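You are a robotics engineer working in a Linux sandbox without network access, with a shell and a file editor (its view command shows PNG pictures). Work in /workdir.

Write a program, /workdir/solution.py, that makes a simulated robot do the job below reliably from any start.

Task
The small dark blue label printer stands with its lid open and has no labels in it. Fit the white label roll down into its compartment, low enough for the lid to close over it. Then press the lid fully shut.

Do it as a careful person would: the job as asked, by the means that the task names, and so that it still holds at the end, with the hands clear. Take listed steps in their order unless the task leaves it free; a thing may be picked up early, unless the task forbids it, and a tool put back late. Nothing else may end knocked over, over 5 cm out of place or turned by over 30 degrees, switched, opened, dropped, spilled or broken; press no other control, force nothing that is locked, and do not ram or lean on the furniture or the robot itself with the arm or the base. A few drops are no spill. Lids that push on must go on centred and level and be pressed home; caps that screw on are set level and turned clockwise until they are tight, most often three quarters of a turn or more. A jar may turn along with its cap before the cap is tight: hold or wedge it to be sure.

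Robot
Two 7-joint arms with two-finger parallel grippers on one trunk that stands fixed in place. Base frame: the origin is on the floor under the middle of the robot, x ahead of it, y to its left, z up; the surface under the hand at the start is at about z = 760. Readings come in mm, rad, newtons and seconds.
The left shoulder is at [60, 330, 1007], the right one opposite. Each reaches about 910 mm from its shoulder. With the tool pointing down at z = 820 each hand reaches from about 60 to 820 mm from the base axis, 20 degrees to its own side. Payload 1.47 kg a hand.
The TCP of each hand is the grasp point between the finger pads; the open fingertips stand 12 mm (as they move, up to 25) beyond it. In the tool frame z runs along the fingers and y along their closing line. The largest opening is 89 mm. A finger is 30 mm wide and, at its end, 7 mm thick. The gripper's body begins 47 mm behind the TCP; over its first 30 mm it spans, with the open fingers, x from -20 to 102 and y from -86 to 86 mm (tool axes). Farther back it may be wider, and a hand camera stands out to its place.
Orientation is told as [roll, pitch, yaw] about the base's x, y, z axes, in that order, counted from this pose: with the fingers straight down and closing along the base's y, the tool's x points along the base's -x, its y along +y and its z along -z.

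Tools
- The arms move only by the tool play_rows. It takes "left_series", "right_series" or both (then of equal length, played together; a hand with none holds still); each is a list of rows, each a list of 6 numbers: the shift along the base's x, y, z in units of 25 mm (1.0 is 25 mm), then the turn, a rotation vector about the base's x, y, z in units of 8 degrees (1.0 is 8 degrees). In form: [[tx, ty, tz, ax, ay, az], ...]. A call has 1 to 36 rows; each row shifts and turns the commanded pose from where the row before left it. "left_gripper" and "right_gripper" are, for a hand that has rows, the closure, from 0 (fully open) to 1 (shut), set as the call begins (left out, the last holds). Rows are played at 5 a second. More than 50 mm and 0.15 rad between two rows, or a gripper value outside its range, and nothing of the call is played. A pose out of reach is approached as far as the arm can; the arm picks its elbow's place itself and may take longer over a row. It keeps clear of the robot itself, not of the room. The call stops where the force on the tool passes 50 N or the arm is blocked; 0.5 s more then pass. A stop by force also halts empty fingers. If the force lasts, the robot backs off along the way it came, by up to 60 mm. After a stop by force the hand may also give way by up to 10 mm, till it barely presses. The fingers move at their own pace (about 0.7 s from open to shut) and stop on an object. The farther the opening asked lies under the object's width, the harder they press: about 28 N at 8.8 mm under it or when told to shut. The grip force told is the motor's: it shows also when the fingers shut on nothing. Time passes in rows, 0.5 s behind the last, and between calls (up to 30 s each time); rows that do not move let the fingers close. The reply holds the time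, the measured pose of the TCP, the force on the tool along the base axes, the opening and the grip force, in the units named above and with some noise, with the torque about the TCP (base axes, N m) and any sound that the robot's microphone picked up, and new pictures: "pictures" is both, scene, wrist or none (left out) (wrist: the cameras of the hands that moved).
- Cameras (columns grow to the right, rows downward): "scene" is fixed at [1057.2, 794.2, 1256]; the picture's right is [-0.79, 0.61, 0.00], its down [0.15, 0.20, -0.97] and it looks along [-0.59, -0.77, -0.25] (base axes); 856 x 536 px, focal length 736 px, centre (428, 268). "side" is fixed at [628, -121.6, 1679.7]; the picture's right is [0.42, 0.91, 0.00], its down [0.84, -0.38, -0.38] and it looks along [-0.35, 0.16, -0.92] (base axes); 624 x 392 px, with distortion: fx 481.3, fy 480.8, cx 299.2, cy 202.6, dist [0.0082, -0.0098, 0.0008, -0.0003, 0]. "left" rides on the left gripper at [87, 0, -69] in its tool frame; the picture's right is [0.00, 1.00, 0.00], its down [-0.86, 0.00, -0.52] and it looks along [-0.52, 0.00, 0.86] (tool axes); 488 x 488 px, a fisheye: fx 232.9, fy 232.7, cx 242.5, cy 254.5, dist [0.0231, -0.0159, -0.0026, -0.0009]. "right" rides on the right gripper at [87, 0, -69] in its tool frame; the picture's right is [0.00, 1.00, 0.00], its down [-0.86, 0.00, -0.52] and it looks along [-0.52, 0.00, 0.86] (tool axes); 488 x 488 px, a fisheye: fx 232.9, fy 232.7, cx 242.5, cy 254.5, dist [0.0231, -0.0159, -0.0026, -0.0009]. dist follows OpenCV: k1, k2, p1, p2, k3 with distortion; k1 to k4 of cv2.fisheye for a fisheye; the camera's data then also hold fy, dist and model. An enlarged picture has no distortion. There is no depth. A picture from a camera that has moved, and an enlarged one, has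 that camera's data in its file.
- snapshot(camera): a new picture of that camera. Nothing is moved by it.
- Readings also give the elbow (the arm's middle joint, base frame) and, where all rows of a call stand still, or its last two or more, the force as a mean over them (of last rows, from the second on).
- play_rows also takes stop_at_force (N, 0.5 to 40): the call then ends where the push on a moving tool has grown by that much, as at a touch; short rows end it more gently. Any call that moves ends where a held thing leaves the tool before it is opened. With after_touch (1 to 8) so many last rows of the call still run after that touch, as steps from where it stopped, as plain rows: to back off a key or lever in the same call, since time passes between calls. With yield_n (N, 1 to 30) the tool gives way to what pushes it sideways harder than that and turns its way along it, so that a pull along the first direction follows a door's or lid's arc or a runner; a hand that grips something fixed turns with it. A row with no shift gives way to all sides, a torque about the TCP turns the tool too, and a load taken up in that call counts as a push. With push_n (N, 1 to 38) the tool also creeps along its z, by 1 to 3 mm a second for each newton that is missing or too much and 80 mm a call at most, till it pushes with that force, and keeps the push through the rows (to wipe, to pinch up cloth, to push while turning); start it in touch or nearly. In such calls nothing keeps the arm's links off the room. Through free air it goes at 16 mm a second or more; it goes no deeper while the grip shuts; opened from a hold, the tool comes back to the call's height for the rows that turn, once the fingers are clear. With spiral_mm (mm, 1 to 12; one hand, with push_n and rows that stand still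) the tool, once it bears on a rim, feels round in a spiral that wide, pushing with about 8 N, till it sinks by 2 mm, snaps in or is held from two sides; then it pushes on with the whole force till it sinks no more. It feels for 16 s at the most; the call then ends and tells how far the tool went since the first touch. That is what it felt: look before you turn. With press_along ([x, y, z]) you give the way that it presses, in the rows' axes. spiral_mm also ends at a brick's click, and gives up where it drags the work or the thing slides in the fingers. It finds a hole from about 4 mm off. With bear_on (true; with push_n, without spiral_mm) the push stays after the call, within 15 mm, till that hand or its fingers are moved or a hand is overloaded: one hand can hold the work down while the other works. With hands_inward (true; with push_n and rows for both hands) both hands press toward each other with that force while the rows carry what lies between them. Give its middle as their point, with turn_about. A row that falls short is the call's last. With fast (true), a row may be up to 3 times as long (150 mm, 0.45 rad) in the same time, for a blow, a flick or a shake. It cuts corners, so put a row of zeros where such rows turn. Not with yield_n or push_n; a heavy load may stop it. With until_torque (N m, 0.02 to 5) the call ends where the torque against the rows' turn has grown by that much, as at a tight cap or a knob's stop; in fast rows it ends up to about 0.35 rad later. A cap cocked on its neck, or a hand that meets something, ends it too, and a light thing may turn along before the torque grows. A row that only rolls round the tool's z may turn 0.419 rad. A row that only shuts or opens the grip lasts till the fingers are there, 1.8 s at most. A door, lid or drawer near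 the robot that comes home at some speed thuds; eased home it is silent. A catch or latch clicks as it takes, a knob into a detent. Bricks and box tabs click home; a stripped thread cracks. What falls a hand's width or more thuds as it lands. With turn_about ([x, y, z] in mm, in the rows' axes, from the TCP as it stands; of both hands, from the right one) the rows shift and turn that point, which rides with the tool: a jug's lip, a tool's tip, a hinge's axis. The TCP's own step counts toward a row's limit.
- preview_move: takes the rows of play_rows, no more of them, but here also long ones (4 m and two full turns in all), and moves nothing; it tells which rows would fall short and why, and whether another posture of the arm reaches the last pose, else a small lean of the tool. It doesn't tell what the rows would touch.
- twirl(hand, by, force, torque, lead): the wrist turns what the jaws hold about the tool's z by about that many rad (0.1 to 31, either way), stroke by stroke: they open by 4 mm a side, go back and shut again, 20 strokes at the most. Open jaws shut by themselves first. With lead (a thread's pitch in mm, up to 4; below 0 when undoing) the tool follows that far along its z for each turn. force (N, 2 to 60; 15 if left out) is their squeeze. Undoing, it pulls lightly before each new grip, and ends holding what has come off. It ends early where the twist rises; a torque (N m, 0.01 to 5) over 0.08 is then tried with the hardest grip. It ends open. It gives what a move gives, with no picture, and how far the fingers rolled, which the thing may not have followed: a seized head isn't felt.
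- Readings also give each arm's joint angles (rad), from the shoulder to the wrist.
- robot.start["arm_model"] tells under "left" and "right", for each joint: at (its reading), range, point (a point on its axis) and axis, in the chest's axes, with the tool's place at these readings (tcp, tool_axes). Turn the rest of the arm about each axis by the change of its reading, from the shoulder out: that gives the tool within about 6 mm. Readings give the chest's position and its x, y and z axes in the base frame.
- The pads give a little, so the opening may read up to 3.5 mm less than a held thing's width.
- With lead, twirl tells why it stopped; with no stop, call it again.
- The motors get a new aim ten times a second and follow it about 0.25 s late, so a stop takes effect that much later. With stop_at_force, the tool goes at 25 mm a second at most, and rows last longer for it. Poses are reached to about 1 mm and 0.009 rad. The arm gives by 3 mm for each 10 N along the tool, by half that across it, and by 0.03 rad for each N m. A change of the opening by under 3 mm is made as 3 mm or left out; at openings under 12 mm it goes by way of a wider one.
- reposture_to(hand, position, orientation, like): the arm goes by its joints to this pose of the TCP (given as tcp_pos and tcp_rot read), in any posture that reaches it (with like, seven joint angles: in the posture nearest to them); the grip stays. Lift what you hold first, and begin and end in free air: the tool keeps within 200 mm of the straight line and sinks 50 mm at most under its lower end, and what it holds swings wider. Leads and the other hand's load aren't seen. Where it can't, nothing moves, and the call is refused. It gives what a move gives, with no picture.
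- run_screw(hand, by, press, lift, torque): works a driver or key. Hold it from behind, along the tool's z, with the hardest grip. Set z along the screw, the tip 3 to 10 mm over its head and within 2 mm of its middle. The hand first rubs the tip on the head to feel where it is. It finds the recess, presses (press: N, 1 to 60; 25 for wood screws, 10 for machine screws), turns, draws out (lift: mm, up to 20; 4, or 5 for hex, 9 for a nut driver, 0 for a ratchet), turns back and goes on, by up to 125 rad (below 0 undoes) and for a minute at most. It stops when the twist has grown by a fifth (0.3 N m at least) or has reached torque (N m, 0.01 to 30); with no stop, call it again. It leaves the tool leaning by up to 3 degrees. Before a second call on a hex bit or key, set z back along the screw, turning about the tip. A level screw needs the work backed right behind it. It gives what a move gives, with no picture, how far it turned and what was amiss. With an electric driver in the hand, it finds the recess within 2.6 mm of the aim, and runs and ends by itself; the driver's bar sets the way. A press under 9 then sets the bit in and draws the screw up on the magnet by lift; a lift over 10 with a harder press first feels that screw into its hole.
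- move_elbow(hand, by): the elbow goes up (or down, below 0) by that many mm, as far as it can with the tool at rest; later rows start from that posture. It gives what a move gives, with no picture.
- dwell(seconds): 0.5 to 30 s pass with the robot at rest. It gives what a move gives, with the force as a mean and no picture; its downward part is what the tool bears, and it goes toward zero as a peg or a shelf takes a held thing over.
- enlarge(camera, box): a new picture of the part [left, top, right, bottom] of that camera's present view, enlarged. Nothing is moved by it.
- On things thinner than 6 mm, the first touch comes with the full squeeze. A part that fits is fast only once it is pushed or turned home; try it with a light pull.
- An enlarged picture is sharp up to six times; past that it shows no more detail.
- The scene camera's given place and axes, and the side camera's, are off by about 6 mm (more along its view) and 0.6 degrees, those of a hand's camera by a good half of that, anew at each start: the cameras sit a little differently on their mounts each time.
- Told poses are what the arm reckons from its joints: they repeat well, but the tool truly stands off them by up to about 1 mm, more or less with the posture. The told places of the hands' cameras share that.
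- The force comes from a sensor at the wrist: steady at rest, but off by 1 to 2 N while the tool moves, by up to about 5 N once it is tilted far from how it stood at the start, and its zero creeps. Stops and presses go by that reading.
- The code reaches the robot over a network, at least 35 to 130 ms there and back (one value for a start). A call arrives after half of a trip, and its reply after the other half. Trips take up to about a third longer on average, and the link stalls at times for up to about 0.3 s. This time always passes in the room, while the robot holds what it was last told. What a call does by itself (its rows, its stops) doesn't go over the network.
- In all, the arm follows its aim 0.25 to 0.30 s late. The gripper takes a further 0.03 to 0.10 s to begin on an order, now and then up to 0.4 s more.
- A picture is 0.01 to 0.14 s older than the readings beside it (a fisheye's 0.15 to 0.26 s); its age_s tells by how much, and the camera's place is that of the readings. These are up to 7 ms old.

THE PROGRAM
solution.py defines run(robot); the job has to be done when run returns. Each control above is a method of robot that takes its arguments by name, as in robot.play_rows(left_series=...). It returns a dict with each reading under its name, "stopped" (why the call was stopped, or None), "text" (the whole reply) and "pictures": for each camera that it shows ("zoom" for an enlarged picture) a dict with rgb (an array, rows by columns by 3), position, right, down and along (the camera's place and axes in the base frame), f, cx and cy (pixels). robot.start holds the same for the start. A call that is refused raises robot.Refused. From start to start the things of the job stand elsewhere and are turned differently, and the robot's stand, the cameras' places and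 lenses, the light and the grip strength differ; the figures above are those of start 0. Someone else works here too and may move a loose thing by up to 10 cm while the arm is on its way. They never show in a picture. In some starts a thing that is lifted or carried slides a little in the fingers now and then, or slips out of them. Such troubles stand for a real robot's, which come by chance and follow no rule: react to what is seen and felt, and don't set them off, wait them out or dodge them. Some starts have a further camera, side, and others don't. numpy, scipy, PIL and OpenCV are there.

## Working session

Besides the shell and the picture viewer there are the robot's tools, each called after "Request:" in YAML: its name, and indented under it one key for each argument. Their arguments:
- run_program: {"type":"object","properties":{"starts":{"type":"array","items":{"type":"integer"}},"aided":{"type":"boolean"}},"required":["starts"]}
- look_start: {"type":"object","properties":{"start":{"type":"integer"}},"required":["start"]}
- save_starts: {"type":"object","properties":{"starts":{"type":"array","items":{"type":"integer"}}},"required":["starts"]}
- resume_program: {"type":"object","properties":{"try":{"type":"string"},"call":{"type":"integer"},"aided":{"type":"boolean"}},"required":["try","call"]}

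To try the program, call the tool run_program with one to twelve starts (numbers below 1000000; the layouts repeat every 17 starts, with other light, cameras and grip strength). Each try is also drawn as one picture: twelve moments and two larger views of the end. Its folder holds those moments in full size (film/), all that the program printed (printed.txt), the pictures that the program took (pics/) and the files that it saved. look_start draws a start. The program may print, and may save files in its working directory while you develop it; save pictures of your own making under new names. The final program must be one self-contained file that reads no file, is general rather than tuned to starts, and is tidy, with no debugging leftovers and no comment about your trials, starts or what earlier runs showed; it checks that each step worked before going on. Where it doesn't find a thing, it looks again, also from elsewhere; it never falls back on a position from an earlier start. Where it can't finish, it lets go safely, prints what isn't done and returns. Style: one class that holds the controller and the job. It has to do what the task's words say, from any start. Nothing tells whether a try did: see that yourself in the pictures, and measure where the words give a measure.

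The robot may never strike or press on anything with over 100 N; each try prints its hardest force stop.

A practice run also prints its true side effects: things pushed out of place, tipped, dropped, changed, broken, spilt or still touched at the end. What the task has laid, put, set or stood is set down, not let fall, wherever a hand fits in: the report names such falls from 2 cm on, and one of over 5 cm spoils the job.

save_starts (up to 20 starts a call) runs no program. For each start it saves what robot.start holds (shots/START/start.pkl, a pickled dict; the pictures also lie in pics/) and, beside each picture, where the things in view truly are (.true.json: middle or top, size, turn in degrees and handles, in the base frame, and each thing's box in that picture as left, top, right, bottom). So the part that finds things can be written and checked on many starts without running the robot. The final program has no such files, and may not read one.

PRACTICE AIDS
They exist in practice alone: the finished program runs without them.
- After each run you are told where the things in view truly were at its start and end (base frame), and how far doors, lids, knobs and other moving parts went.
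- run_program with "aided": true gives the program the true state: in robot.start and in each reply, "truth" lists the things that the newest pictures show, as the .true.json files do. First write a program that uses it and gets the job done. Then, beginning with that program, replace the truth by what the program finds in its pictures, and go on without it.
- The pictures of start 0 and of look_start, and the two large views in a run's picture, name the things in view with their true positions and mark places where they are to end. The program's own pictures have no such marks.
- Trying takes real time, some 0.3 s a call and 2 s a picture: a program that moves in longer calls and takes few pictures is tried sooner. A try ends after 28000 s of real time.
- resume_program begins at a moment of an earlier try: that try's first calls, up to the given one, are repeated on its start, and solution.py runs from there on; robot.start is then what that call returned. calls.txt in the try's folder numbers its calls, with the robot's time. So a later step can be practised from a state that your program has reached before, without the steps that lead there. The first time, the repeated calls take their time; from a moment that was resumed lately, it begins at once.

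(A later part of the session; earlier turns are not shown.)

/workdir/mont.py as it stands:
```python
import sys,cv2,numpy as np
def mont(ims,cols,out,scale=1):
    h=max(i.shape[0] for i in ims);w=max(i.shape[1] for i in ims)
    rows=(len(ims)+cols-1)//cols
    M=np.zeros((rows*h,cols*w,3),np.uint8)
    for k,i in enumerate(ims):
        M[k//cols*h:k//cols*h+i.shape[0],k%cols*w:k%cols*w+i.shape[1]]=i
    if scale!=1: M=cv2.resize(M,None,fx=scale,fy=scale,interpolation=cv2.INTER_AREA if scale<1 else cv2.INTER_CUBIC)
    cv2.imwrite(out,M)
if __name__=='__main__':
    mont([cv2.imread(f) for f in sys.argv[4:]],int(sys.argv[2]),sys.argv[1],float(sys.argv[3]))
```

View /workdir/tmp/a.png

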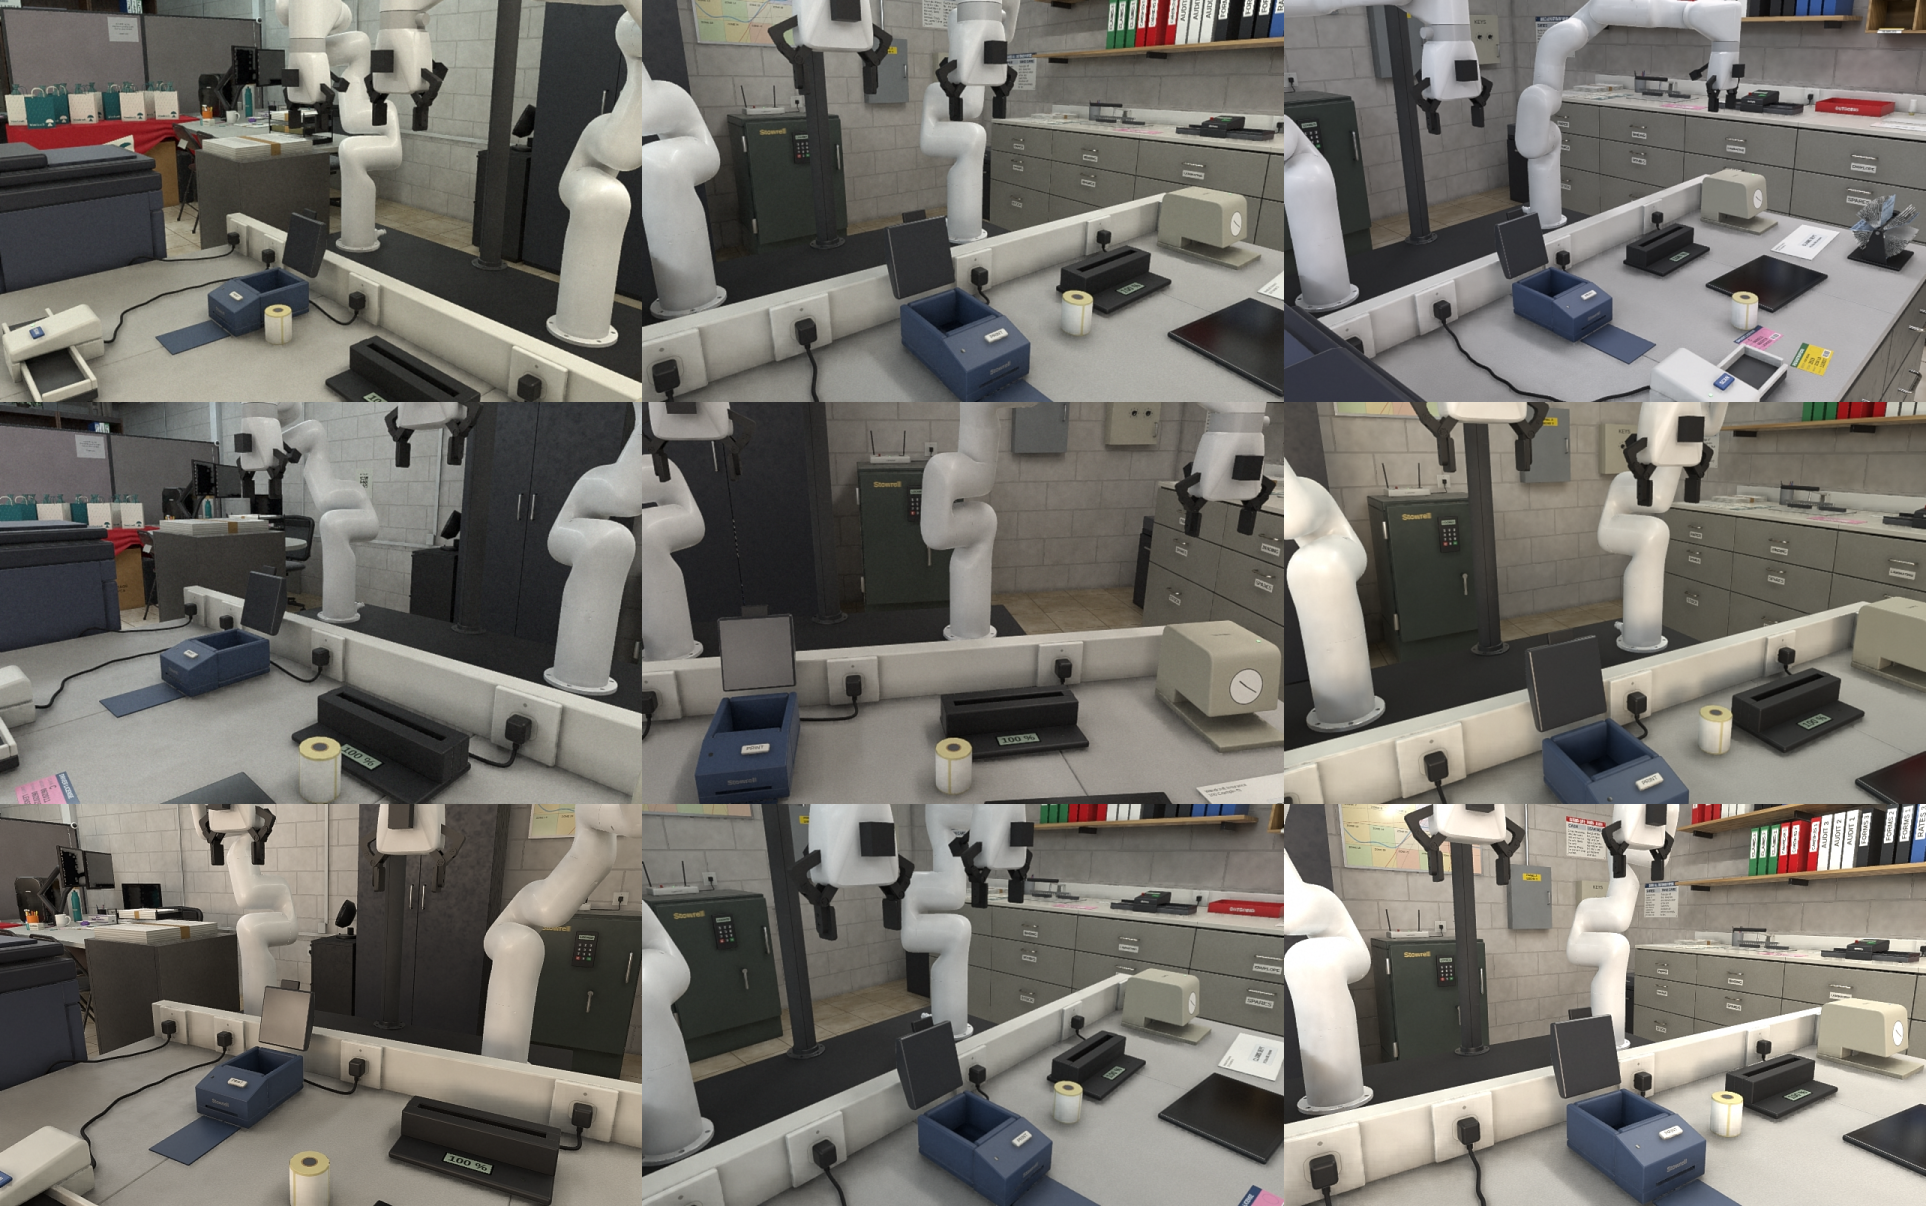

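View /workdir/tmp/b.png

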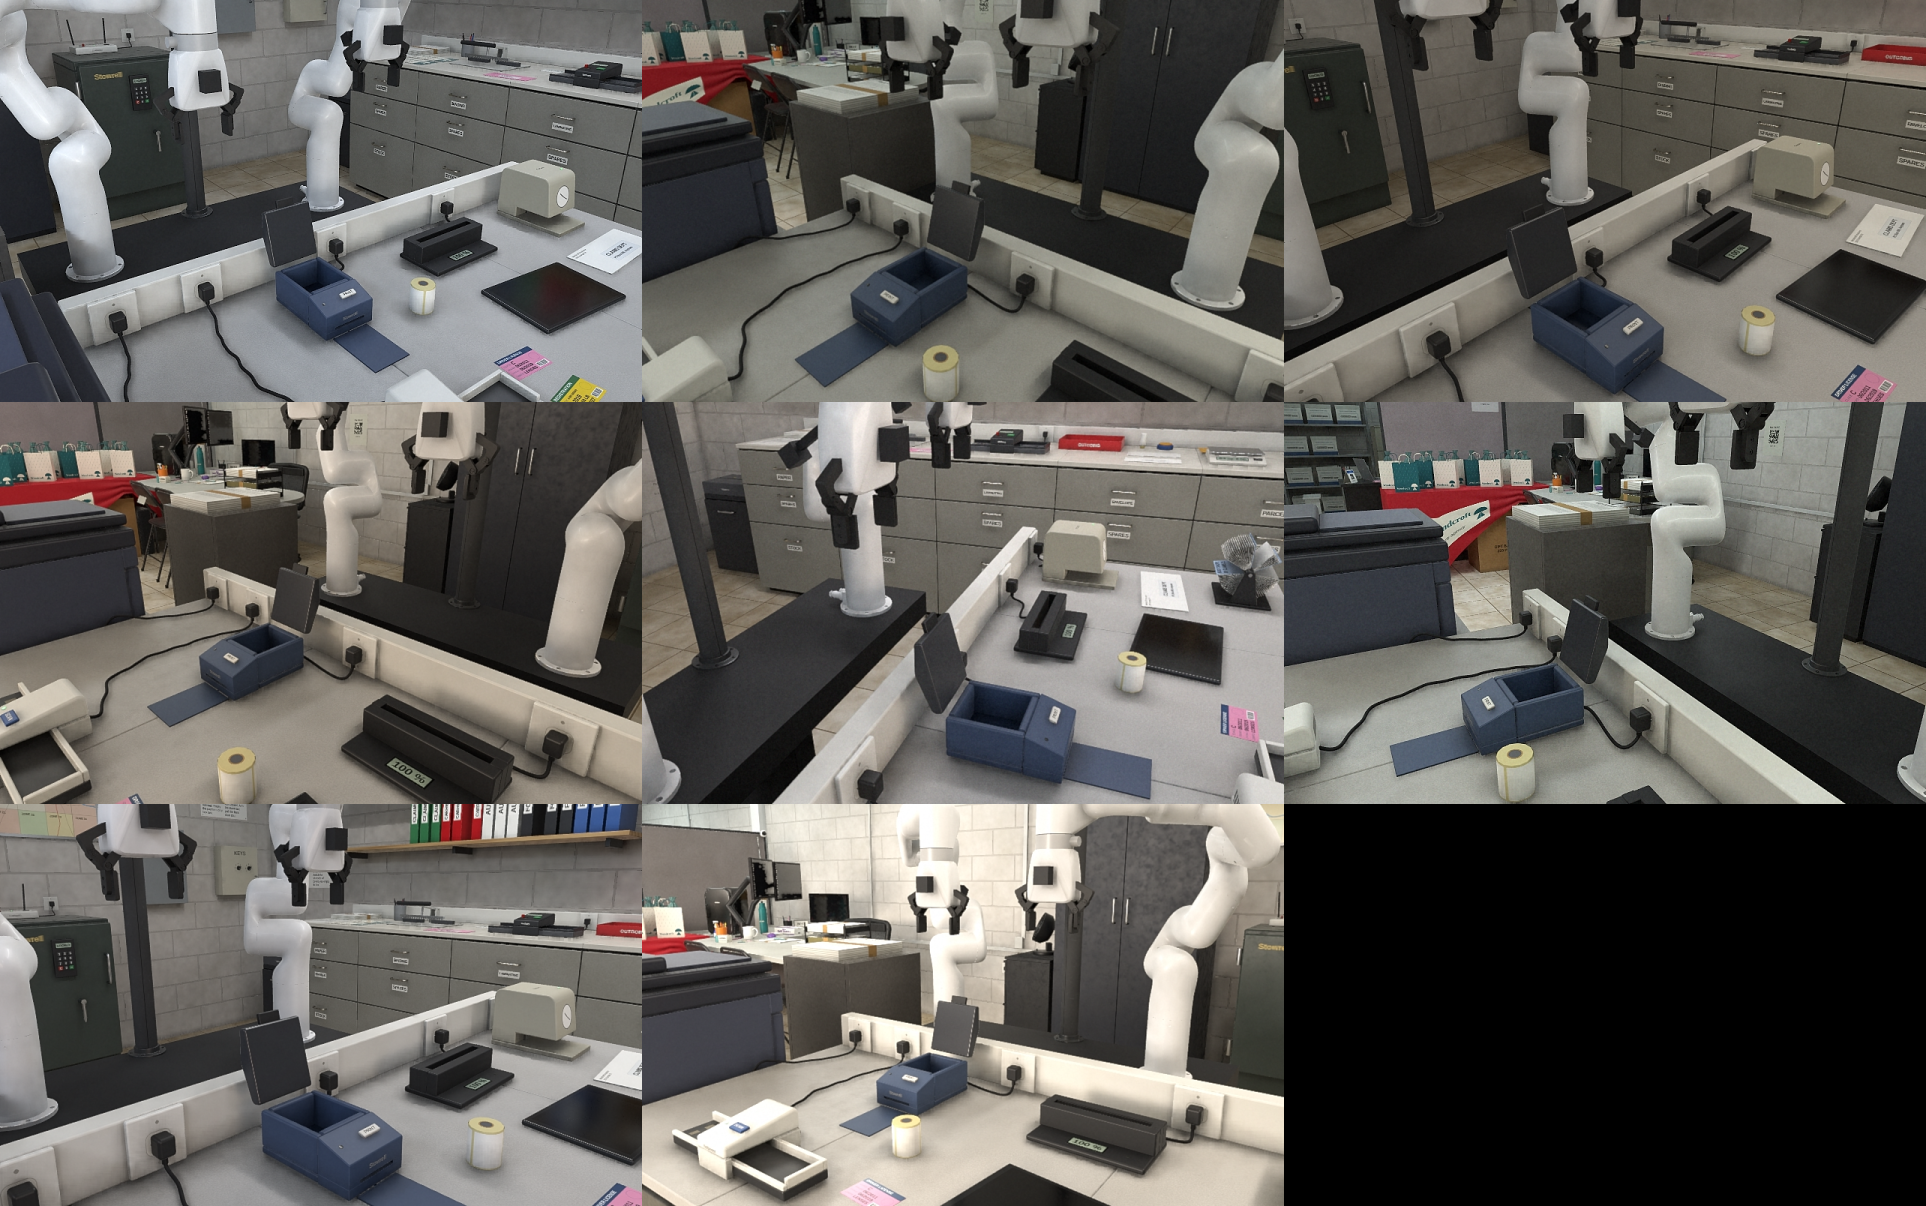

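```bash
cd /workdir; cat > solution.py <<'E'
import numpy as np
def proj(p,P):
    d=np.array(P)-p['position']; x,y,z=d@p['right'],d@p['down'],d@p['along']
    if p.get('model')=='fisheye':
        r=np.hypot(x,y);t=np.arctan2(r,z);k=p['dist'];td=t*(1+k[0]*t**2+k[1]*t**4+k[2]*t**6+k[3]*t**8)
        return p['cx']+p['f']*td*x/r,p['cy']+p['fy']*td*y/r
    return p['cx']+p['f']*x/z,p['cy']+p['f']*y/z
def run(robot):
    s=robot.start
    T={t['name']:t for t in s['truth']}
    bay=np.array(T['label printer roll bay']['top'])
    u,v=proj(s['pictures']['scene'],bay+[10,0,80])
    r=robot.enlarge(camera='scene',box=[int(u-130),int(v-130),int(u+130),int(v+130)])
    print(r['text']); print({k:(v if k!='rgb' else v.shape) for k,v in r['pictures']['zoom'].items()})
    p=np.array(s['right_tcp_pos']); 
    for g in (bay+[100,0,280],bay+[80,0,170]):
        d=(g-p)/25; n=int(np.ceil(np.linalg.norm(d)/1.5))
        rows=[list(d/n)+[0,0,0]]*n+[[0]*6]*2
        r=robot.play_rows(right_series=rows,pictures='both'); print(r['text']); p=np.array(r['right_tcp_pos'])
        u,v=proj(r['pictures']['right'],bay+[0,0,55])
        r=robot.enlarge(camera='right',box=[int(u-100),int(v-100),int(u+100),int(v+100)])
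        print({k:(v if k!='rgb' else v.shape) for k,v in r['pictures']['zoom'].items()})
    r=robot.enlarge(camera='scene',box=[200,0,700,500])
    r=robot.preview_move(left_series=[[4,0,-4,5,0,0],[0,0,-4,5,0,0]]); print(r)
E
```

```text
(no output)
```

Request:
run_program:
  starts: [13]
  aided: true

```text
start 13: the program ran to its end; ended at 5 s after 7 calls; force stops 0; side effects: none; picture: runs/002_start13/film.png
truly, at the start (base frame, mm): label roll middle [695.0, 151.0, 788.0], turned 2.0 degrees; label printer roll bay top [513.0, -80.0, 775.0], turned 90.0 degrees; label printer cover middle [427.0, -80.0, 887.0], turned to 105.0 degrees (shut 0.0, open 105.0); card scanner plug middle [395.0, -260.0, 805.0], turned 90.0 degrees; label printer plug middle [395.0, 60.0, 805.0], turned 90.0 degrees; label printer middle [598.0, -80.0, 795.0], turned 90.0 degrees; label printer print key middle [598.0, -65.0, 823.0], slid to -0.0 (shut 0.0, open 2.0); label printer cord middle [431.0, 5.0, 768.0]; copier plug middle [395.0, -430.0, 805.0], turned 90.0 degrees; tablet dock middle [530.0, 300.0, 787.0], turned 90.0 degrees; tablet dock contact pins middle [510.0, 300.0, 774.0], slid to -0.0 (shut 0.0, open 3.0); tablet dock plug middle [395.0, 430.0, 805.0], turned 90.0 degrees; card scanner cord middle [637.0, -252.0, 764.0]
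truly, at the end (base frame, mm): label roll middle [695.0, 151.0, 788.0], turned 2.0 degrees; label printer roll bay top [513.0, -80.0, 775.0], turned 90.0 degrees; label printer cover middle [427.0, -80.0, 887.0], turned to 105.0 degrees (shut 0.0, open 105.0); label printer print key middle [598.0, -65.0, 823.0], slid to -0.0 (shut 0.0, open 2.0); label printer middle [598.0, -80.0, 795.0], turned 90.0 degrees; card scanner cord middle [637.0, -252.0, 764.0]; label printer cord middle [431.0, 5.0, 768.0]; label printer plug middle [395.0, 60.0, 805.0], turned 90.0 degrees; card scanner plug middle [395.0, -260.0, 805.0], turned 90.0 degrees; card scanner middle [903.0, -140.0, 796.0], turned 90.0 degrees; card scanner scan key middle [928.0, -138.0, 823.0], slid to -0.0 (shut 0.0, open 2.0); expired licence middle [870.0, 100.0, 760.0], turned 85.0 degrees; tablet dock middle [530.0, 300.0, 787.0], turned 90.0 degrees; copier plug middle [395.0, -430.0, 805.0], turned 90.0 degrees; tablet dock contact pins middle [510.0, 300.0, 774.0], slid to -0.0 (shut 0.0, open 3.0); copier cord middle [540.0, -472.0, 767.0]
truly, parts that move: label printer cover turns from 0 (shut) to 105 (open) degrees: 105 at the start, 105 to 105 on the way, 105 at the end; label printer print key slides from 0 (shut) to 2 (open) mm: -0 at the start, -0 to -0 on the way, -0 at the end; tablet dock contact pins slides from 0 (shut) to 3 (open) mm: -0 at the start, -0 to -0 on the way, -0 at the end; card scanner scan key slides from 0 (shut) to 2 (open) mm: -0 at the start, -0 to -0 on the way, -0 at the end
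.0], 'yaw': 2.0, 'tilt': 0, 'foot_top_z': [760.0, 817.0]}, {'name': 'label printer roll bay', 'top': [513.0, -80.0, 775.0], 'size': [84.0, 90.0], 'yaw': 90.0}, {'name': 'label printer cover', 'centre': [427.0, -80.0, 887.0], 'handles': [[411.0, -80.0, 953.0]], 'moves': 'turns', 'axis': [0.0, -1.0, 0.0], 'pivot': [452.0, -80.0, 832.0], 'now': 105.0, 'shut_open': [0.0, 105.0]}, {'name': 'label printer print key', 'centre': [598.0, -65.0, 823.0], 'handles': [[599.0, -65.0, 826.0]], 'moves': 'slides', 'axis': [-0.31, 0.0, -0.95], 'now': -0.0, 'shut_open': [0.0, 2.0]}, {'name': 'label printer', 'centre': [598.0, -80.0, 795.0], 'size': [110.0, 285.0, 70.0], 'yaw': 90.0, 'tilt': 0, 'foot_top_z': [760.0, 830.0]}, {'name': 'card scanner cord', 'centre': [637.0, -252.0, 764.0], 'corners': [[405.0, -260.0, 781.0], [405.0, -260.0, 781.0], [832.0, -150.0, 772.0], [827.0, -146.0, 770.0]], 'top_z': 781.0}, {'name': 'label printer cord', 'centre': [431.0, 5.0, 768.0], 'corners': [[405.0, 60.0, 781.0], [433.0, -56.0, 771.0], [455.0, -50.0, 780.0], [430.0, 61.0, 765.0]], 'top_z': 781.0}, {'name': 'label printer plug', 'centre': [395.0, 60.0, 805.0], 'size': [26.0, 30.0, 45.0], 'yaw': 90.0, 'tilt': 90, 'foot_top_z': [790.0, 820.0]}, {'name': 'card scanner plug', 'centre': [395.0, -260.0, 805.0], 'size': [26.0, 30.0, 45.0], 'yaw': 90.0, 'tilt': 90, 'foot_top_z': [790.0, 820.0]}, {'name': 'card scanner', 'centre': [903.0, -140.0, 796.0], 'size': [310.0, 141.0, 73.0], 'yaw': 90.0, 'tilt': 0, 'foot_top_z': [760.0, 833.0]}, {'name': 'card scanner scan key', 'centre': [928.0, -138.0, 823.0], 'handles': [[928.0, -138.0, 826.0]], 'moves': 'slides', 'axis': [-0.15, 0.0, -0.99], 'now': -0.0, 'shut_open': [0.0, 2.0]}, {'name': 'expired licence', 'centre': [870.0, 100.0, 760.0], 'size': [86.0, 54.0, 1.0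], 'yaw': 85.0, 'tilt': 0, 'foot_top_z': [760.0, 761.0]}, {'name': 'tablet dock', 'centre': [530.0, 300.0, 787.0], 'size': [210.0, 120.0, 55.0], 'yaw': 90.0, 'tilt': 0, 'foot_top_z': [760.0, 815.0]}, {'name': 'copier plug', 'centre': [395.0, -430.0, 805.0], 'size': [26.0, 30.0, 45.0], 'yaw': 90.0, 'tilt': 90, 'foot_top_z': [790.0, 820.0]}, {'name': 'tablet dock contact pins', 'centre': [510.0, 300.0, 774.0], 'moves': 'slides', 'axis': [0.0, 0.0, -1.0], 'now': -0.0, 'shut_open': [0.0, 3.0]}, {'name': 'copier cord', 'centre': [540.0, -472.0, 767.0], 'corners': [[405.0, -430.0, 781.0], [650.0, -540.0, 750.0], [652.0, -523.0, 759.0], [405.0, -430.0, 781.0]], 'top_z': 781.0}], 'pictures': {}}
```

```bash
cd /workdir; ls runs/002_start13 runs/002_start13/*/; cat runs/002_start13/calls.txt; cut -c1-700 runs/002_start13/printed.txt
```

```text
runs/002_start13:
calls.txt
film
film.png
pics
printed.txt
solution.py

runs/002_start13/film/:
00_0s.png
01_0s.png
02_3s.png
03_3s.png
04_3s.png
05_3s.png
06_5s.png
07_5s.png
08_5s.png
09_5s.png
10_5s.png
11_5s.png

runs/002_start13/pics/:
000_left.json
000_left.png
000_right.json
000_right.png
000_scene.json
000_scene.png
000_side.json
000_side.png
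001_zoom.json
001_zoom.png
002_right.json
002_right.png
002_scene.json
002_scene.png
003_zoom.json
003_zoom.png
004_right.json
004_right.png
004_scene.json
004_scene.png
005_zoom.json
005_zoom.png
006_zoom.json
006_zoom.png
1 0.1 s enlarge
2 2.8 s play_rows
3 2.9 s enlarge
4 4.5 s play_rows
5 4.7 s enlarge
6 4.8 s enlarge
7 4.9 s preview_move
2.06 times; it has an f, cx and cy of its own
{'position': array([ 678.9, -679.8, 1281.9]), 'right': array([0.941 , 0.3384, 0.    ]), 'down': array([ 0.1397, -0.3885, -0.9108]), 'along': array([-0.3082,  0.8571, -0.4129]), 'f': 1416.3, 'cx': 320.8, 'cy': 12.4, 'age_s': 0.016, 'rgb': (536, 856, 3)}
clock: 2.8
left_tcp_pos: [361.9, 150.2, 1145.8]
left_tcp_rot: [0.0, 0.0, 0.002]
left_wrist_force: [0.0, 0.1, -0.1]
left_mean force: [-0.05, 0.03, -0.03]
left_ft_torque: [0.0, 0.01, 0.0]
left_width: 88.8
left_gripper_force: 0.0
left_joint angles: [1.204, -0.459, -0.476, 1.906, -0.204, 1.648, -2.386]
left_elbow: [51.1, 420.9, 1290.0]
right_tcp_pos: [612.1, -80.1, 1055.0]
right_tcp_rot: [0.002, -0.002, 0.003]
right_wrist_force: [0.1, 0.0, 0.3]
right_mean force: [0.31, 0.16, 0.55]
right_ft_torque: [0.01, 0.02, 0.0]
right_width: 88.8
right_gripper_force: 0.0
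right_joint angles: [0.742, 0.527, -0.492, 1.131, 0.241, 1.536, -2.847]
right_elbow: [214.9, -222.1, 1237.1]
right joints allow a turn about the tool's z of: [6.283, -0.175]
chest position: [-0.1, 0.1, 1007.0]
chest axes: [[1.0, 0.0, 0.0], [0.0, 1.0, 0.0], [0.0, 0.0, 1.0]]
{'position': array([ 524.3,  -81.5, 1123.5]), 'right': array([-0.0036,  1.    ,  0.003 ]), 'down': array([0.8542, 0.0014, 0.5199]), 'along': array([ 0.5199,  0.0045, -0.8542]), 'f': 287.3, 'cx': 242.3, 'cy': 534.5, 'age_s': 0.235, 'rgb': (488, 488, 3)}
clock: 4.5
left_tcp_pos: [361.9, 150.2, 1145.7]
left_tcp_rot: [0.0, 0.0, 0.002]
left_wrist_force: [-0.1, 0.1, 0.0]
left_mean force: [-0.01, 0.09, -0.01]
left_ft_torque: [-0.01, -0.01, 0.0]
left_width: 88.8
left_gripper_force: 0.1
left_joint angles: [1.204, -0.459, -0.476, 1.906, -0.204, 1.648, -2.386]
left_elbow: [51.1, 420.9, 1290.0]
right_tcp_pos: [592.5, -79.8, 945.0]
right_tcp_rot: [0.002, -0.002, 0.003]
right_wrist_force: [-0.1, -0.4, 0.4]
right_mean force: [0.06, -0.36, -0.2]
right_ft_torque: [0.06, -0.01, 0.0]
right_width: 88.8
right_gripper_force: 0.0
right_joint angles: [0.84, 0.461, -0.503, 1.552, 0.234, 1.187, -2.852]
right_elbow: [193.1, -219.1, 1249.0]
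right joints allow a turn about the tool's z of: [6.283, -0.175]
chest position: [-0.1, 0.1, 1007.0]
chest axes: [[1.0, 0.0, 0.0], [0.0, 1.0, 0.0], [0.0, 0.0, 1.0]]
{'position': array([ 504.8,  -81.4, 1013.4]), 'right': array([-0.0037,  1.    ,  0.0034]), 'down': array([0.8541, 0.0014, 0.52  ]), 'along': array([ 0.52  ,  0.0047, -0.8541]), 'f': 342.1, 'cx': 242.4, 'cy': 513.6, 'age_s': 0.22, 'rgb': (488, 488, 3)}
{'stopped': None, 'text': 'left hand would fall short: row 2 (row 2: the arm would meet the other arm; short by 91.0 mm and 0.646 rad; another posture of the arm reaches the last pose)', 'left hand would fall short': 'row 2 (row 2: the arm would meet the other arm; short by 91.0 mm and 0.646 rad; another posture of the arm reaches the last pose)', 'truth': [{'name': 'label roll', 'centre': [695.0, 151.0, 788.0], 'size': [48.0, 48.0, 57.0], 'yaw': 2.0, 'tilt': 0, 'foot_top_z': [760.0, 817.0]}, {'name': 'label printer roll bay', 'top': [513.0, -80.0, 775.0], 'size': [84.0, 90.0], 'yaw': 90.0}, {'name': 'label printer cover', 'centre': [427.0, -80.0, 887.0], 'handles': [[411.0, -80.0, 953.0]], 
```

View /workdir/runs/002_start13/pics/001_zoom.png

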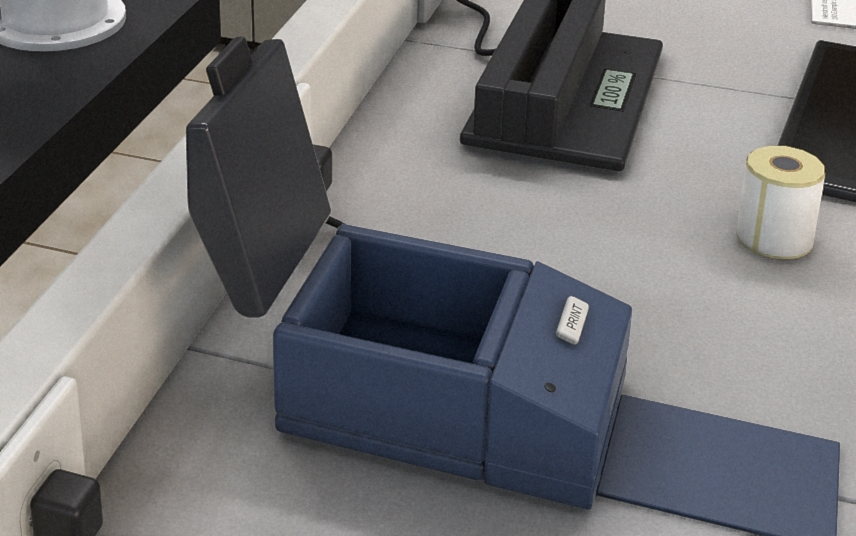

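```bash
cd /workdir/runs/002_start13/pics; python3 /workdir/mont.py /workdir/tmp/a.png 2 1.5 002_right.png 003_zoom.png 004_right.png 005_zoom.png
```

```text
(no output)
```

View /workdir/tmp/a.png

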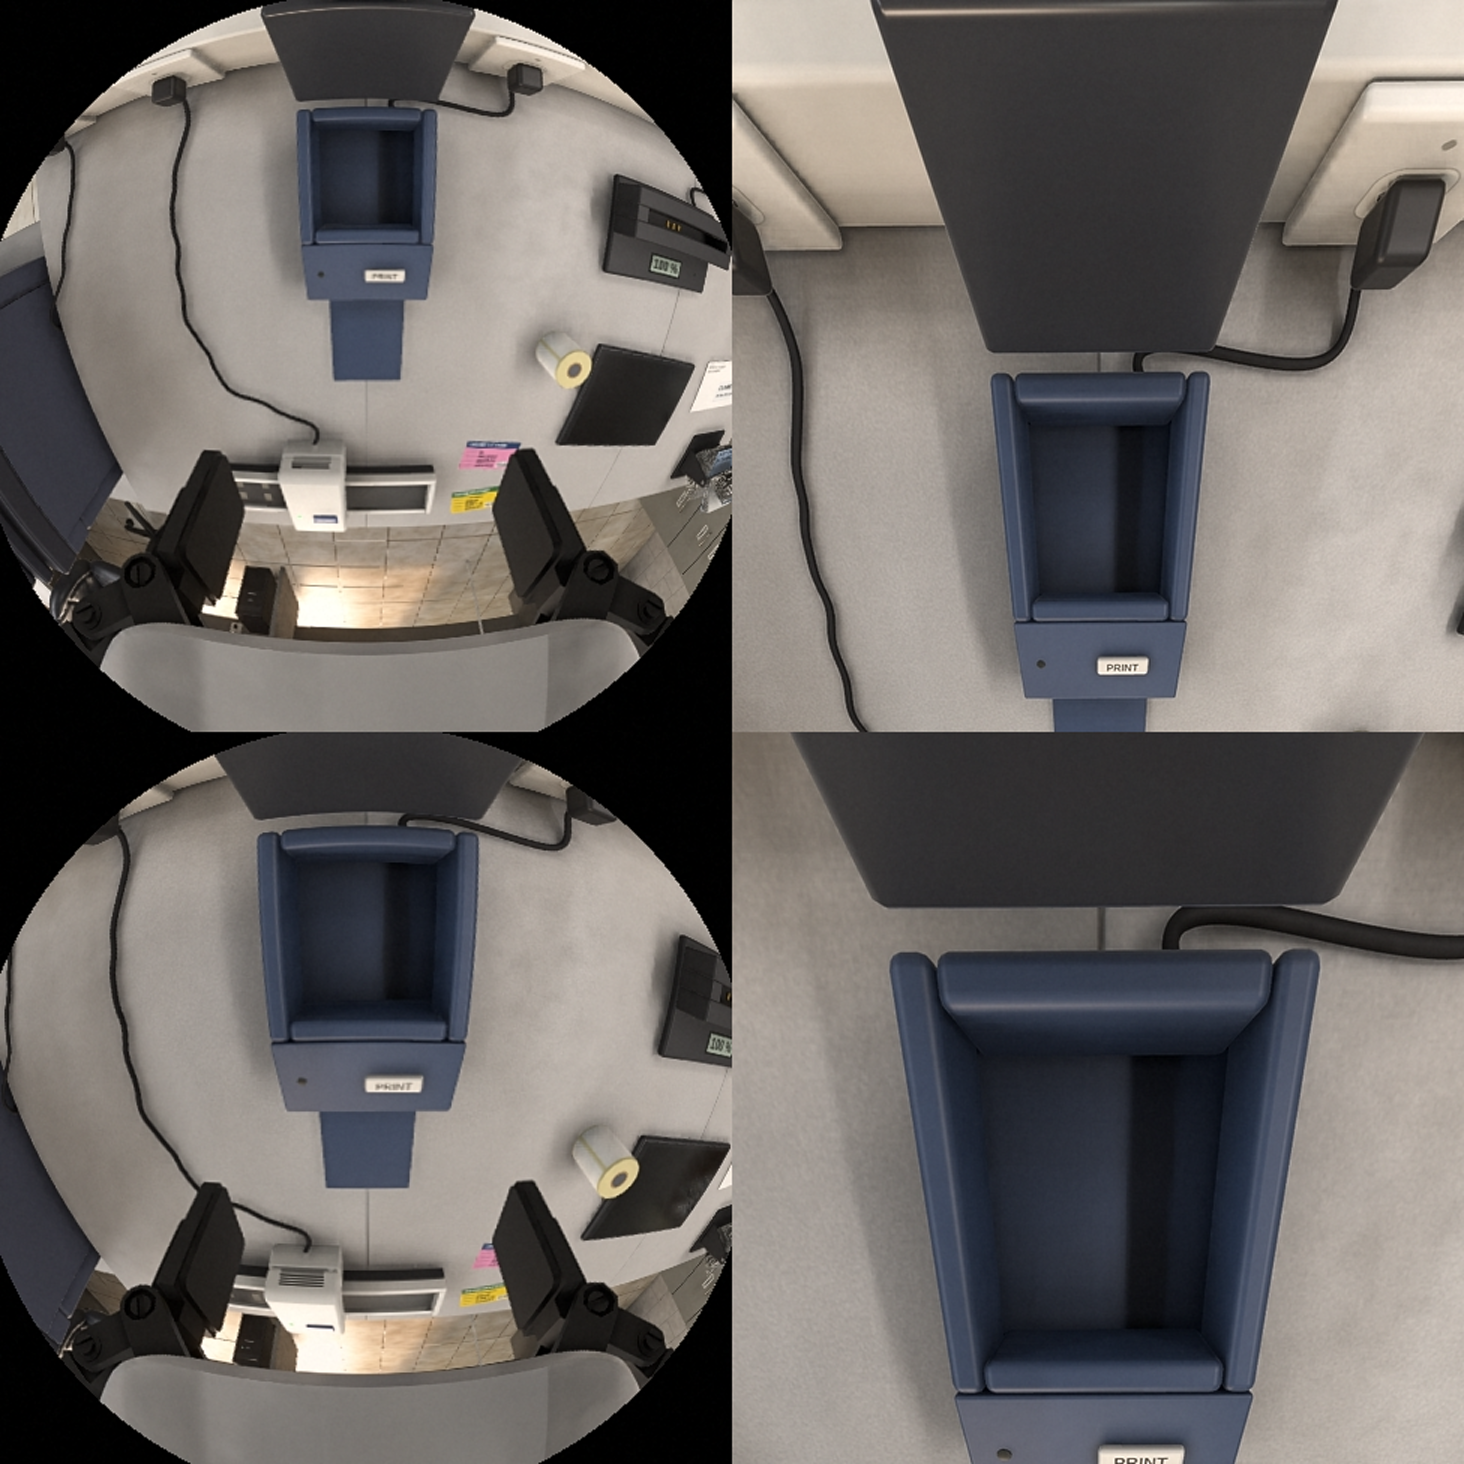

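View /workdir/runs/002_start13/pics/006_zoom.png

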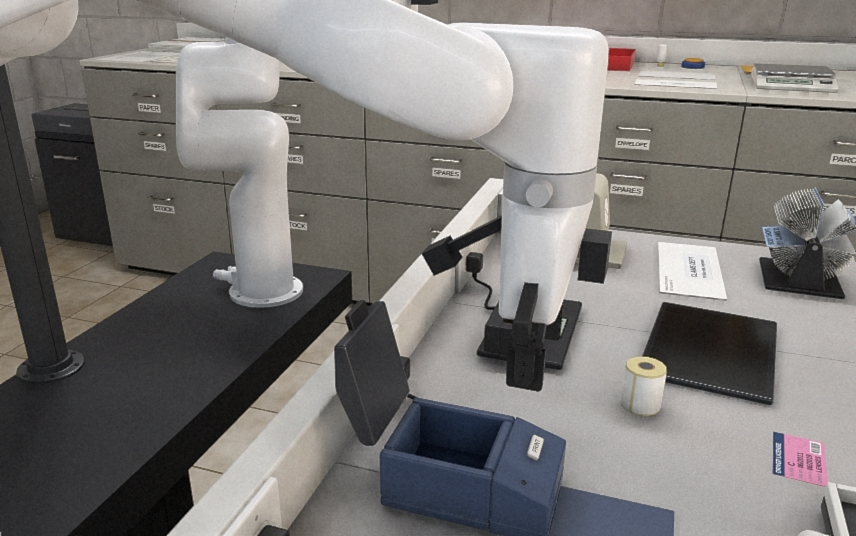

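```bash
cd /workdir; cat > devlib.py <<'E'
import numpy as np
from scipy.spatial.transform import Rotation as Rot
R0=np.diag([-1.,1,-1])
def ori(roll=0,pitch=0,yaw=0): return Rot.from_euler('xyz',[roll,pitch,yaw],degrees=True).as_matrix()@R0
def proj(p,P):
    d=np.array(P)-p['position']; x,y,z=d@p['right'],d@p['down'],d@p['along']
    if p.get('model')=='fisheye':
        r=np.hypot(x,y);t=np.arctan2(r,z);k=p['dist'];td=t*(1+k[0]*t**2+k[1]*t**4+k[2]*t**6+k[3]*t**8)
        return p['cx']+p['f']*td*x/r,p['cy']+p['fy']*td*y/r
    return p['cx']+p['f']*x/z,p['cy']+p['f']*y/z
class Dev:
    def __init__(s,robot):
        s.r=robot; s.last=robot.start; s.T={}; s.upd(robot.start)
    def upd(s,r):
        for t in r.get('truth',[]): s.T[t['name']]=t
        if 'left_tcp_pos' in r: s.last=r
        return r
    def pose(s,h):
        return np.array(s.last[h+'_tcp_pos']),Rot.from_euler('xyz',s.last[h+'_tcp_rot']).as_matrix()@R0
    def show(s,h,tag=''):
        r=s.last
        ex=[l for l in r['text'].split('\n') if not l.startswith(('left_','right_','chest','clock','left joints','right joints'))]
        print(tag,r['clock'],r[h+'_tcp_pos'],np.round(np.degrees(r[h+'_tcp_rot']),1),'F',r[h+'_wrist_force'],'w',r[h+'_width'],r[h+'_gripper_force'],'stop',r['stopped'],ex)
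    def rows(s,h,way,step=35,ang=0.12):
        p,R=s.pose(h); rows=[]
        for q,Q in way:
            q=p if q is None else np.array(q,float); Q=R if Q is None else Q
            w=Rot.from_matrix(Q@R.T).as_rotvec()
            n=int(max(1,np.ceil(np.linalg.norm(q-p)/step),np.ceil(np.linalg.norm(w)/ang)))
            rows+=[[float(v) for v in np.r_[(q-p)/25/n,np.degrees(w)/8/n]]]*n
            p,R=q,Q
        return rows
    def path(s,h,way,step=35,ang=0.12,grip=None,still=1,tag='',**k):
        rows=s.rows(h,way,step,ang)+[[0.]*6]*still
        while rows:
            a={h+'_series':rows[:36]}; rows=rows[36:]
            if grip is not None: a[h+'_gripper']=float(np.clip(1-grip/89.,0,1))
            kk=dict(k)
            if rows: kk.pop('pictures',None)
            s.upd(s.r.play_rows(**a,**kk))
            if s.last['stopped']: break
        s.show(h,tag); return s.last
    def go(s,h,p=None,R=None,**k): return s.path(h,[(p,R)],**k)
    def grip(s,h,w,n=4,**k):
        s.upd(s.r.play_rows(**{h+'_series':[[0.]*6]*n,h+'_gripper':float(np.clip(1-w/89.,0,1))},**k)); s.show(h,'grip %g'%w); return s.last
    def zoom(s,P,half=100,cam='scene'):
        p=s.r.start['pictures'].get(cam) if cam in('scene','side') else None
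        if p is None: p=s.upd(s.r.snapshot(camera=cam))['pictures'][cam]
        u,v=proj(p,P); H,W=p['rgb'].shape[:2]; hw=half*W/H
        u=np.clip(u,hw,W-hw); v=np.clip(v,half,H-half)
        return s.upd(s.r.enlarge(camera=cam,box=[int(u-hw),int(v-half),int(u+hw),int(v+half)]))
    def tell(s,*names):
        for n in names or('label roll','label printer cover','label printer roll bay'):
            t=s.T[n]; print('   truth',n,{k:t[k] for k in('centre','top','now','tilt','yaw','foot_top_z','handles') if k in t})
E
cat > exp.py <<'E'
def run(robot):
    d=Dev(robot); h='left'
    bay=np.array(d.T['label printer roll bay']['top']); roll=np.array(d.T['label roll']['centre'])
    d.go('right',[350,-350,1100])
    d.go(h,[bay[0]+40,bay[1]+60,1050],ori(yaw=-90))
    for w in (54,62):
        d.grip(h,w)
        d.go(h,[bay[0],bay[1],900],ori(yaw=-90))
        d.go(h,[bay[0],bay[1],860],ori(yaw=-90))
        d.go(h,[bay[0],bay[1],790],step=4,stop_at_force=4,tag='probe %d'%w)
        d.zoom(bay+[0,0,90],110); d.tell()
        d.go(h,[bay[0],bay[1],900])
    d.grip(h,0)
    d.go(h,[bay[0],bay[1],820]);d.go(h,[bay[0],bay[1],780],step=2,stop_at_force=3,tag='floor')
    d.go(h,[bay[0],bay[1],920])
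    d.go(h,[roll[0],roll[1],920],grip=89)
    d.go(h,[roll[0],roll[1],818],ori(yaw=-90),step=20,pictures='wrist')
    d.grip(h,0,pictures='wrist')
    d.path(h,[([roll[0],roll[1],920],None),([bay[0],bay[1],920],None)],pictures='wrist'); d.tell()
    d.go(h,[bay[0],bay[1],850],ori(yaw=-90),step=20)
    d.go(h,[bay[0],bay[1],820],step=2,stop_at_force=3,tag='set down',pictures='wrist'); d.tell()
    d.grip(h,58)
    d.go(h,[bay[0],bay[1],920],pictures='wrist'); d.tell()
    d.zoom(bay+[0,0,90],110)
E
cat devlib.py exp.py > solution.py
```

```text
(no output)
```

Request:
run_program:
  starts: [13]
  aided: true

```text
start 13: the program ran to its end; ended at 61 s after 29 calls; force stops 0; side effects: none; picture: runs/003_start13/film.png
truly, at the start (base frame, mm): label roll middle [695.0, 151.0, 788.0], turned 2.0 degrees; label printer roll bay top [513.0, -80.0, 775.0], turned 90.0 degrees; label printer cover middle [427.0, -80.0, 887.0], turned to 105.0 degrees (shut 0.0, open 105.0); card scanner plug middle [395.0, -260.0, 805.0], turned 90.0 degrees; label printer plug middle [395.0, 60.0, 805.0], turned 90.0 degrees; label printer middle [598.0, -80.0, 795.0], turned 90.0 degrees; label printer print key middle [598.0, -65.0, 823.0], slid to -0.0 (shut 0.0, open 2.0); label printer cord middle [431.0, 5.0, 768.0]; copier plug middle [395.0, -430.0, 805.0], turned 90.0 degrees; tablet dock middle [530.0, 300.0, 787.0], turned 90.0 degrees; tablet dock contact pins middle [510.0, 300.0, 774.0], slid to -0.0 (shut 0.0, open 3.0); tablet dock plug middle [395.0, 430.0, 805.0], turned 90.0 degrees; card scanner cord middle [637.0, -252.0, 764.0]
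truly, at the end (base frame, mm): label roll middle [695.0, 151.0, 788.0], turned 2.0 degrees; label printer roll bay top [512.0, -80.0, 775.0], turned 90.0 degrees; label printer cover middle [426.0, -80.0, 887.0], turned to 105.0 degrees (shut 0.0, open 105.0); label printer print key middle [597.0, -65.0, 823.0], slid to -0.0 (shut 0.0, open 2.0); label printer middle [597.0, -80.0, 795.0], turned 90.0 degrees; label printer cord middle [431.0, 5.0, 768.0]; label printer plug middle [395.0, 60.0, 805.0], turned 90.0 degrees; card scanner plug middle [395.0, -260.0, 805.0], turned 90.0 degrees; card scanner cord middle [637.0, -252.0, 764.0]; copier plug middle [395.0, -430.0, 805.0], turned 90.0 degrees; copier cord middle [540.0, -472.0, 767.0]; tablet dock middle [530.0, 300.0, 787.0], turned 90.0 degrees; tablet dock contact pins middle [510.0, 300.0, 774.0], slid to -0.0 (shut 0.0, open 3.0); card scanner middle [903.0, -140.0, 796.0], turned 90.0 degrees; card scanner scan key middle [928.0, -138.0, 823.0], slid to -0.0 (shut 0.0, open 2.0); expired licence middle [870.0, 100.0, 760.0], turned 85.0 degrees
truly, parts that move: label printer cover turns from 0 (shut) to 105 (open) degrees: 105 at the start, 105 to 105 on the way, 105 at the end; label printer print key slides from 0 (shut) to 2 (open) mm: -0 at the start, -0 to -0 on the way, -0 at the end; tablet dock contact pins slides from 0 (shut) to 3 (open) mm: -0 at the start, -0 to -0 on the way, -0 at the end; card scanner scan key slides from 0 (shut) to 2 (open) mm: -0 at the start, -0 to -0 on the way, -0 at the end
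ong as the tool got"]
 41.3 [510.4, -79.8, 908.7] [  0.2  -0.6 -73.7] F [0.1, 0.0, 0.0] w 0.0 21.7 stop None ['left hand out of reach, approached as far as the arm can: row 4 (row 4: joint 1, 7 at its end (1 is at the shoulder); short by 11.0 mm and 0.0 rad)']
 42.7 [515.9, -70.7, 909.4] [  0.5  -0.8 -73.3] F [0.1, -0.1, 0.0] w 88.8 0.0 stop None ['left hand out of reach, approached as far as the arm can: row 1 (row 1: joint 1, 7 at its end (1 is at the shoulder); short by 23.0 mm and 0.0 rad)']
 43.6 [516.9, -68.3, 908.6] [  0.4  -0.9 -73.4] F [0.5, -0.2, 0.1] w 88.8 0.1 stop None ['left hand out of reach, approached as far as the arm can: row 1 (row 1: joint 1, 7 at its end (1 is at the shoulder); short by 17.0 mm and 0.017 rad)']
grip 0 45.6 [517.0, -68.1, 908.4] [  0.4  -0.8 -73.3] F [0.4, -0.2, 0.2] w 0.0 22.6 stop None []
 46.5 [519.0, -65.3, 907.5] [  0.4  -0.8 -72.8] F [-0.1, -0.1, 0.0] w 0.0 22.5 stop None ['left hand out of reach, approached as far as the arm can: row 1 (row 1: joint 1, 7 at its end (1 is at the shoulder); short by 28.0 mm and 0.0 rad)']
   truth label roll {'centre': [695.0, 151.0, 788.0], 'tilt': 0, 'yaw': 2.0, 'foot_top_z': [760.0, 817.0]}
   truth label printer cover {'centre': [427.0, -80.0, 887.0], 'now': 105.0, 'handles': [[411.0, -80.0, 953.0]]}
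   truth label printer roll bay {'top': [513.0, -80.0, 775.0], 'yaw': 90.0}
 47.3 [519.0, -65.4, 907.7] [  0.5  -0.8 -72.8] F [0.1, -0.2, -0.3] w 0.0 22.4 stop None ['left hand out of reach, approached as far as the arm can: row 1 (row 1: joint 1, 7 at its end (1 is at the shoulder); short by 20.0 mm and 0.105 rad)']
set down 57.8 [514.7, -78.0, 821.9] [  0.5  -0.8 -72.8] F [0.1, -0.1, 0.1] w 0.0 22.6 stop None []
   truth label roll {'centre': [695.0, 151.0, 788.0], 'tilt': 0, 'yaw': 2.0, 'foot_top_z': [760.0, 817.0]}
   truth label printer cover {'centre': [427.0, -80.0, 887.0], 'now': 105.0, 'handles': [[411.0, -80.0, 953.0]]}
   truth label printer roll bay {'top': [513.0, -80.0, 775.0], 'yaw': 90.0}
grip 58 59.6 [515.9, -77.3, 821.8] [  0.2  -0.7 -72.6] F [2.8, 0.1, -0.1] w 55.7 0.1 stop None []
 61.1 [511.8, -80.7, 921.2] [  0.5  -0.8 -72.8] F [0.1, 0.0, -0.1] w 57.9 0.1 stop None []
   truth label roll {'centre': [695.0, 151.0, 788.0], 'tilt': 0, 'yaw': 2.0, 'foot_top_z': [760.0, 817.0]}
   truth label printer cover {'centre': [426.0, -80.0, 887.0], 'now': 105.0, 'handles': [[411.0, -80.0, 953.0]]}
   truth label printer roll bay {'top': [512.0, -80.0, 775.0], 'yaw': 90.0}
```

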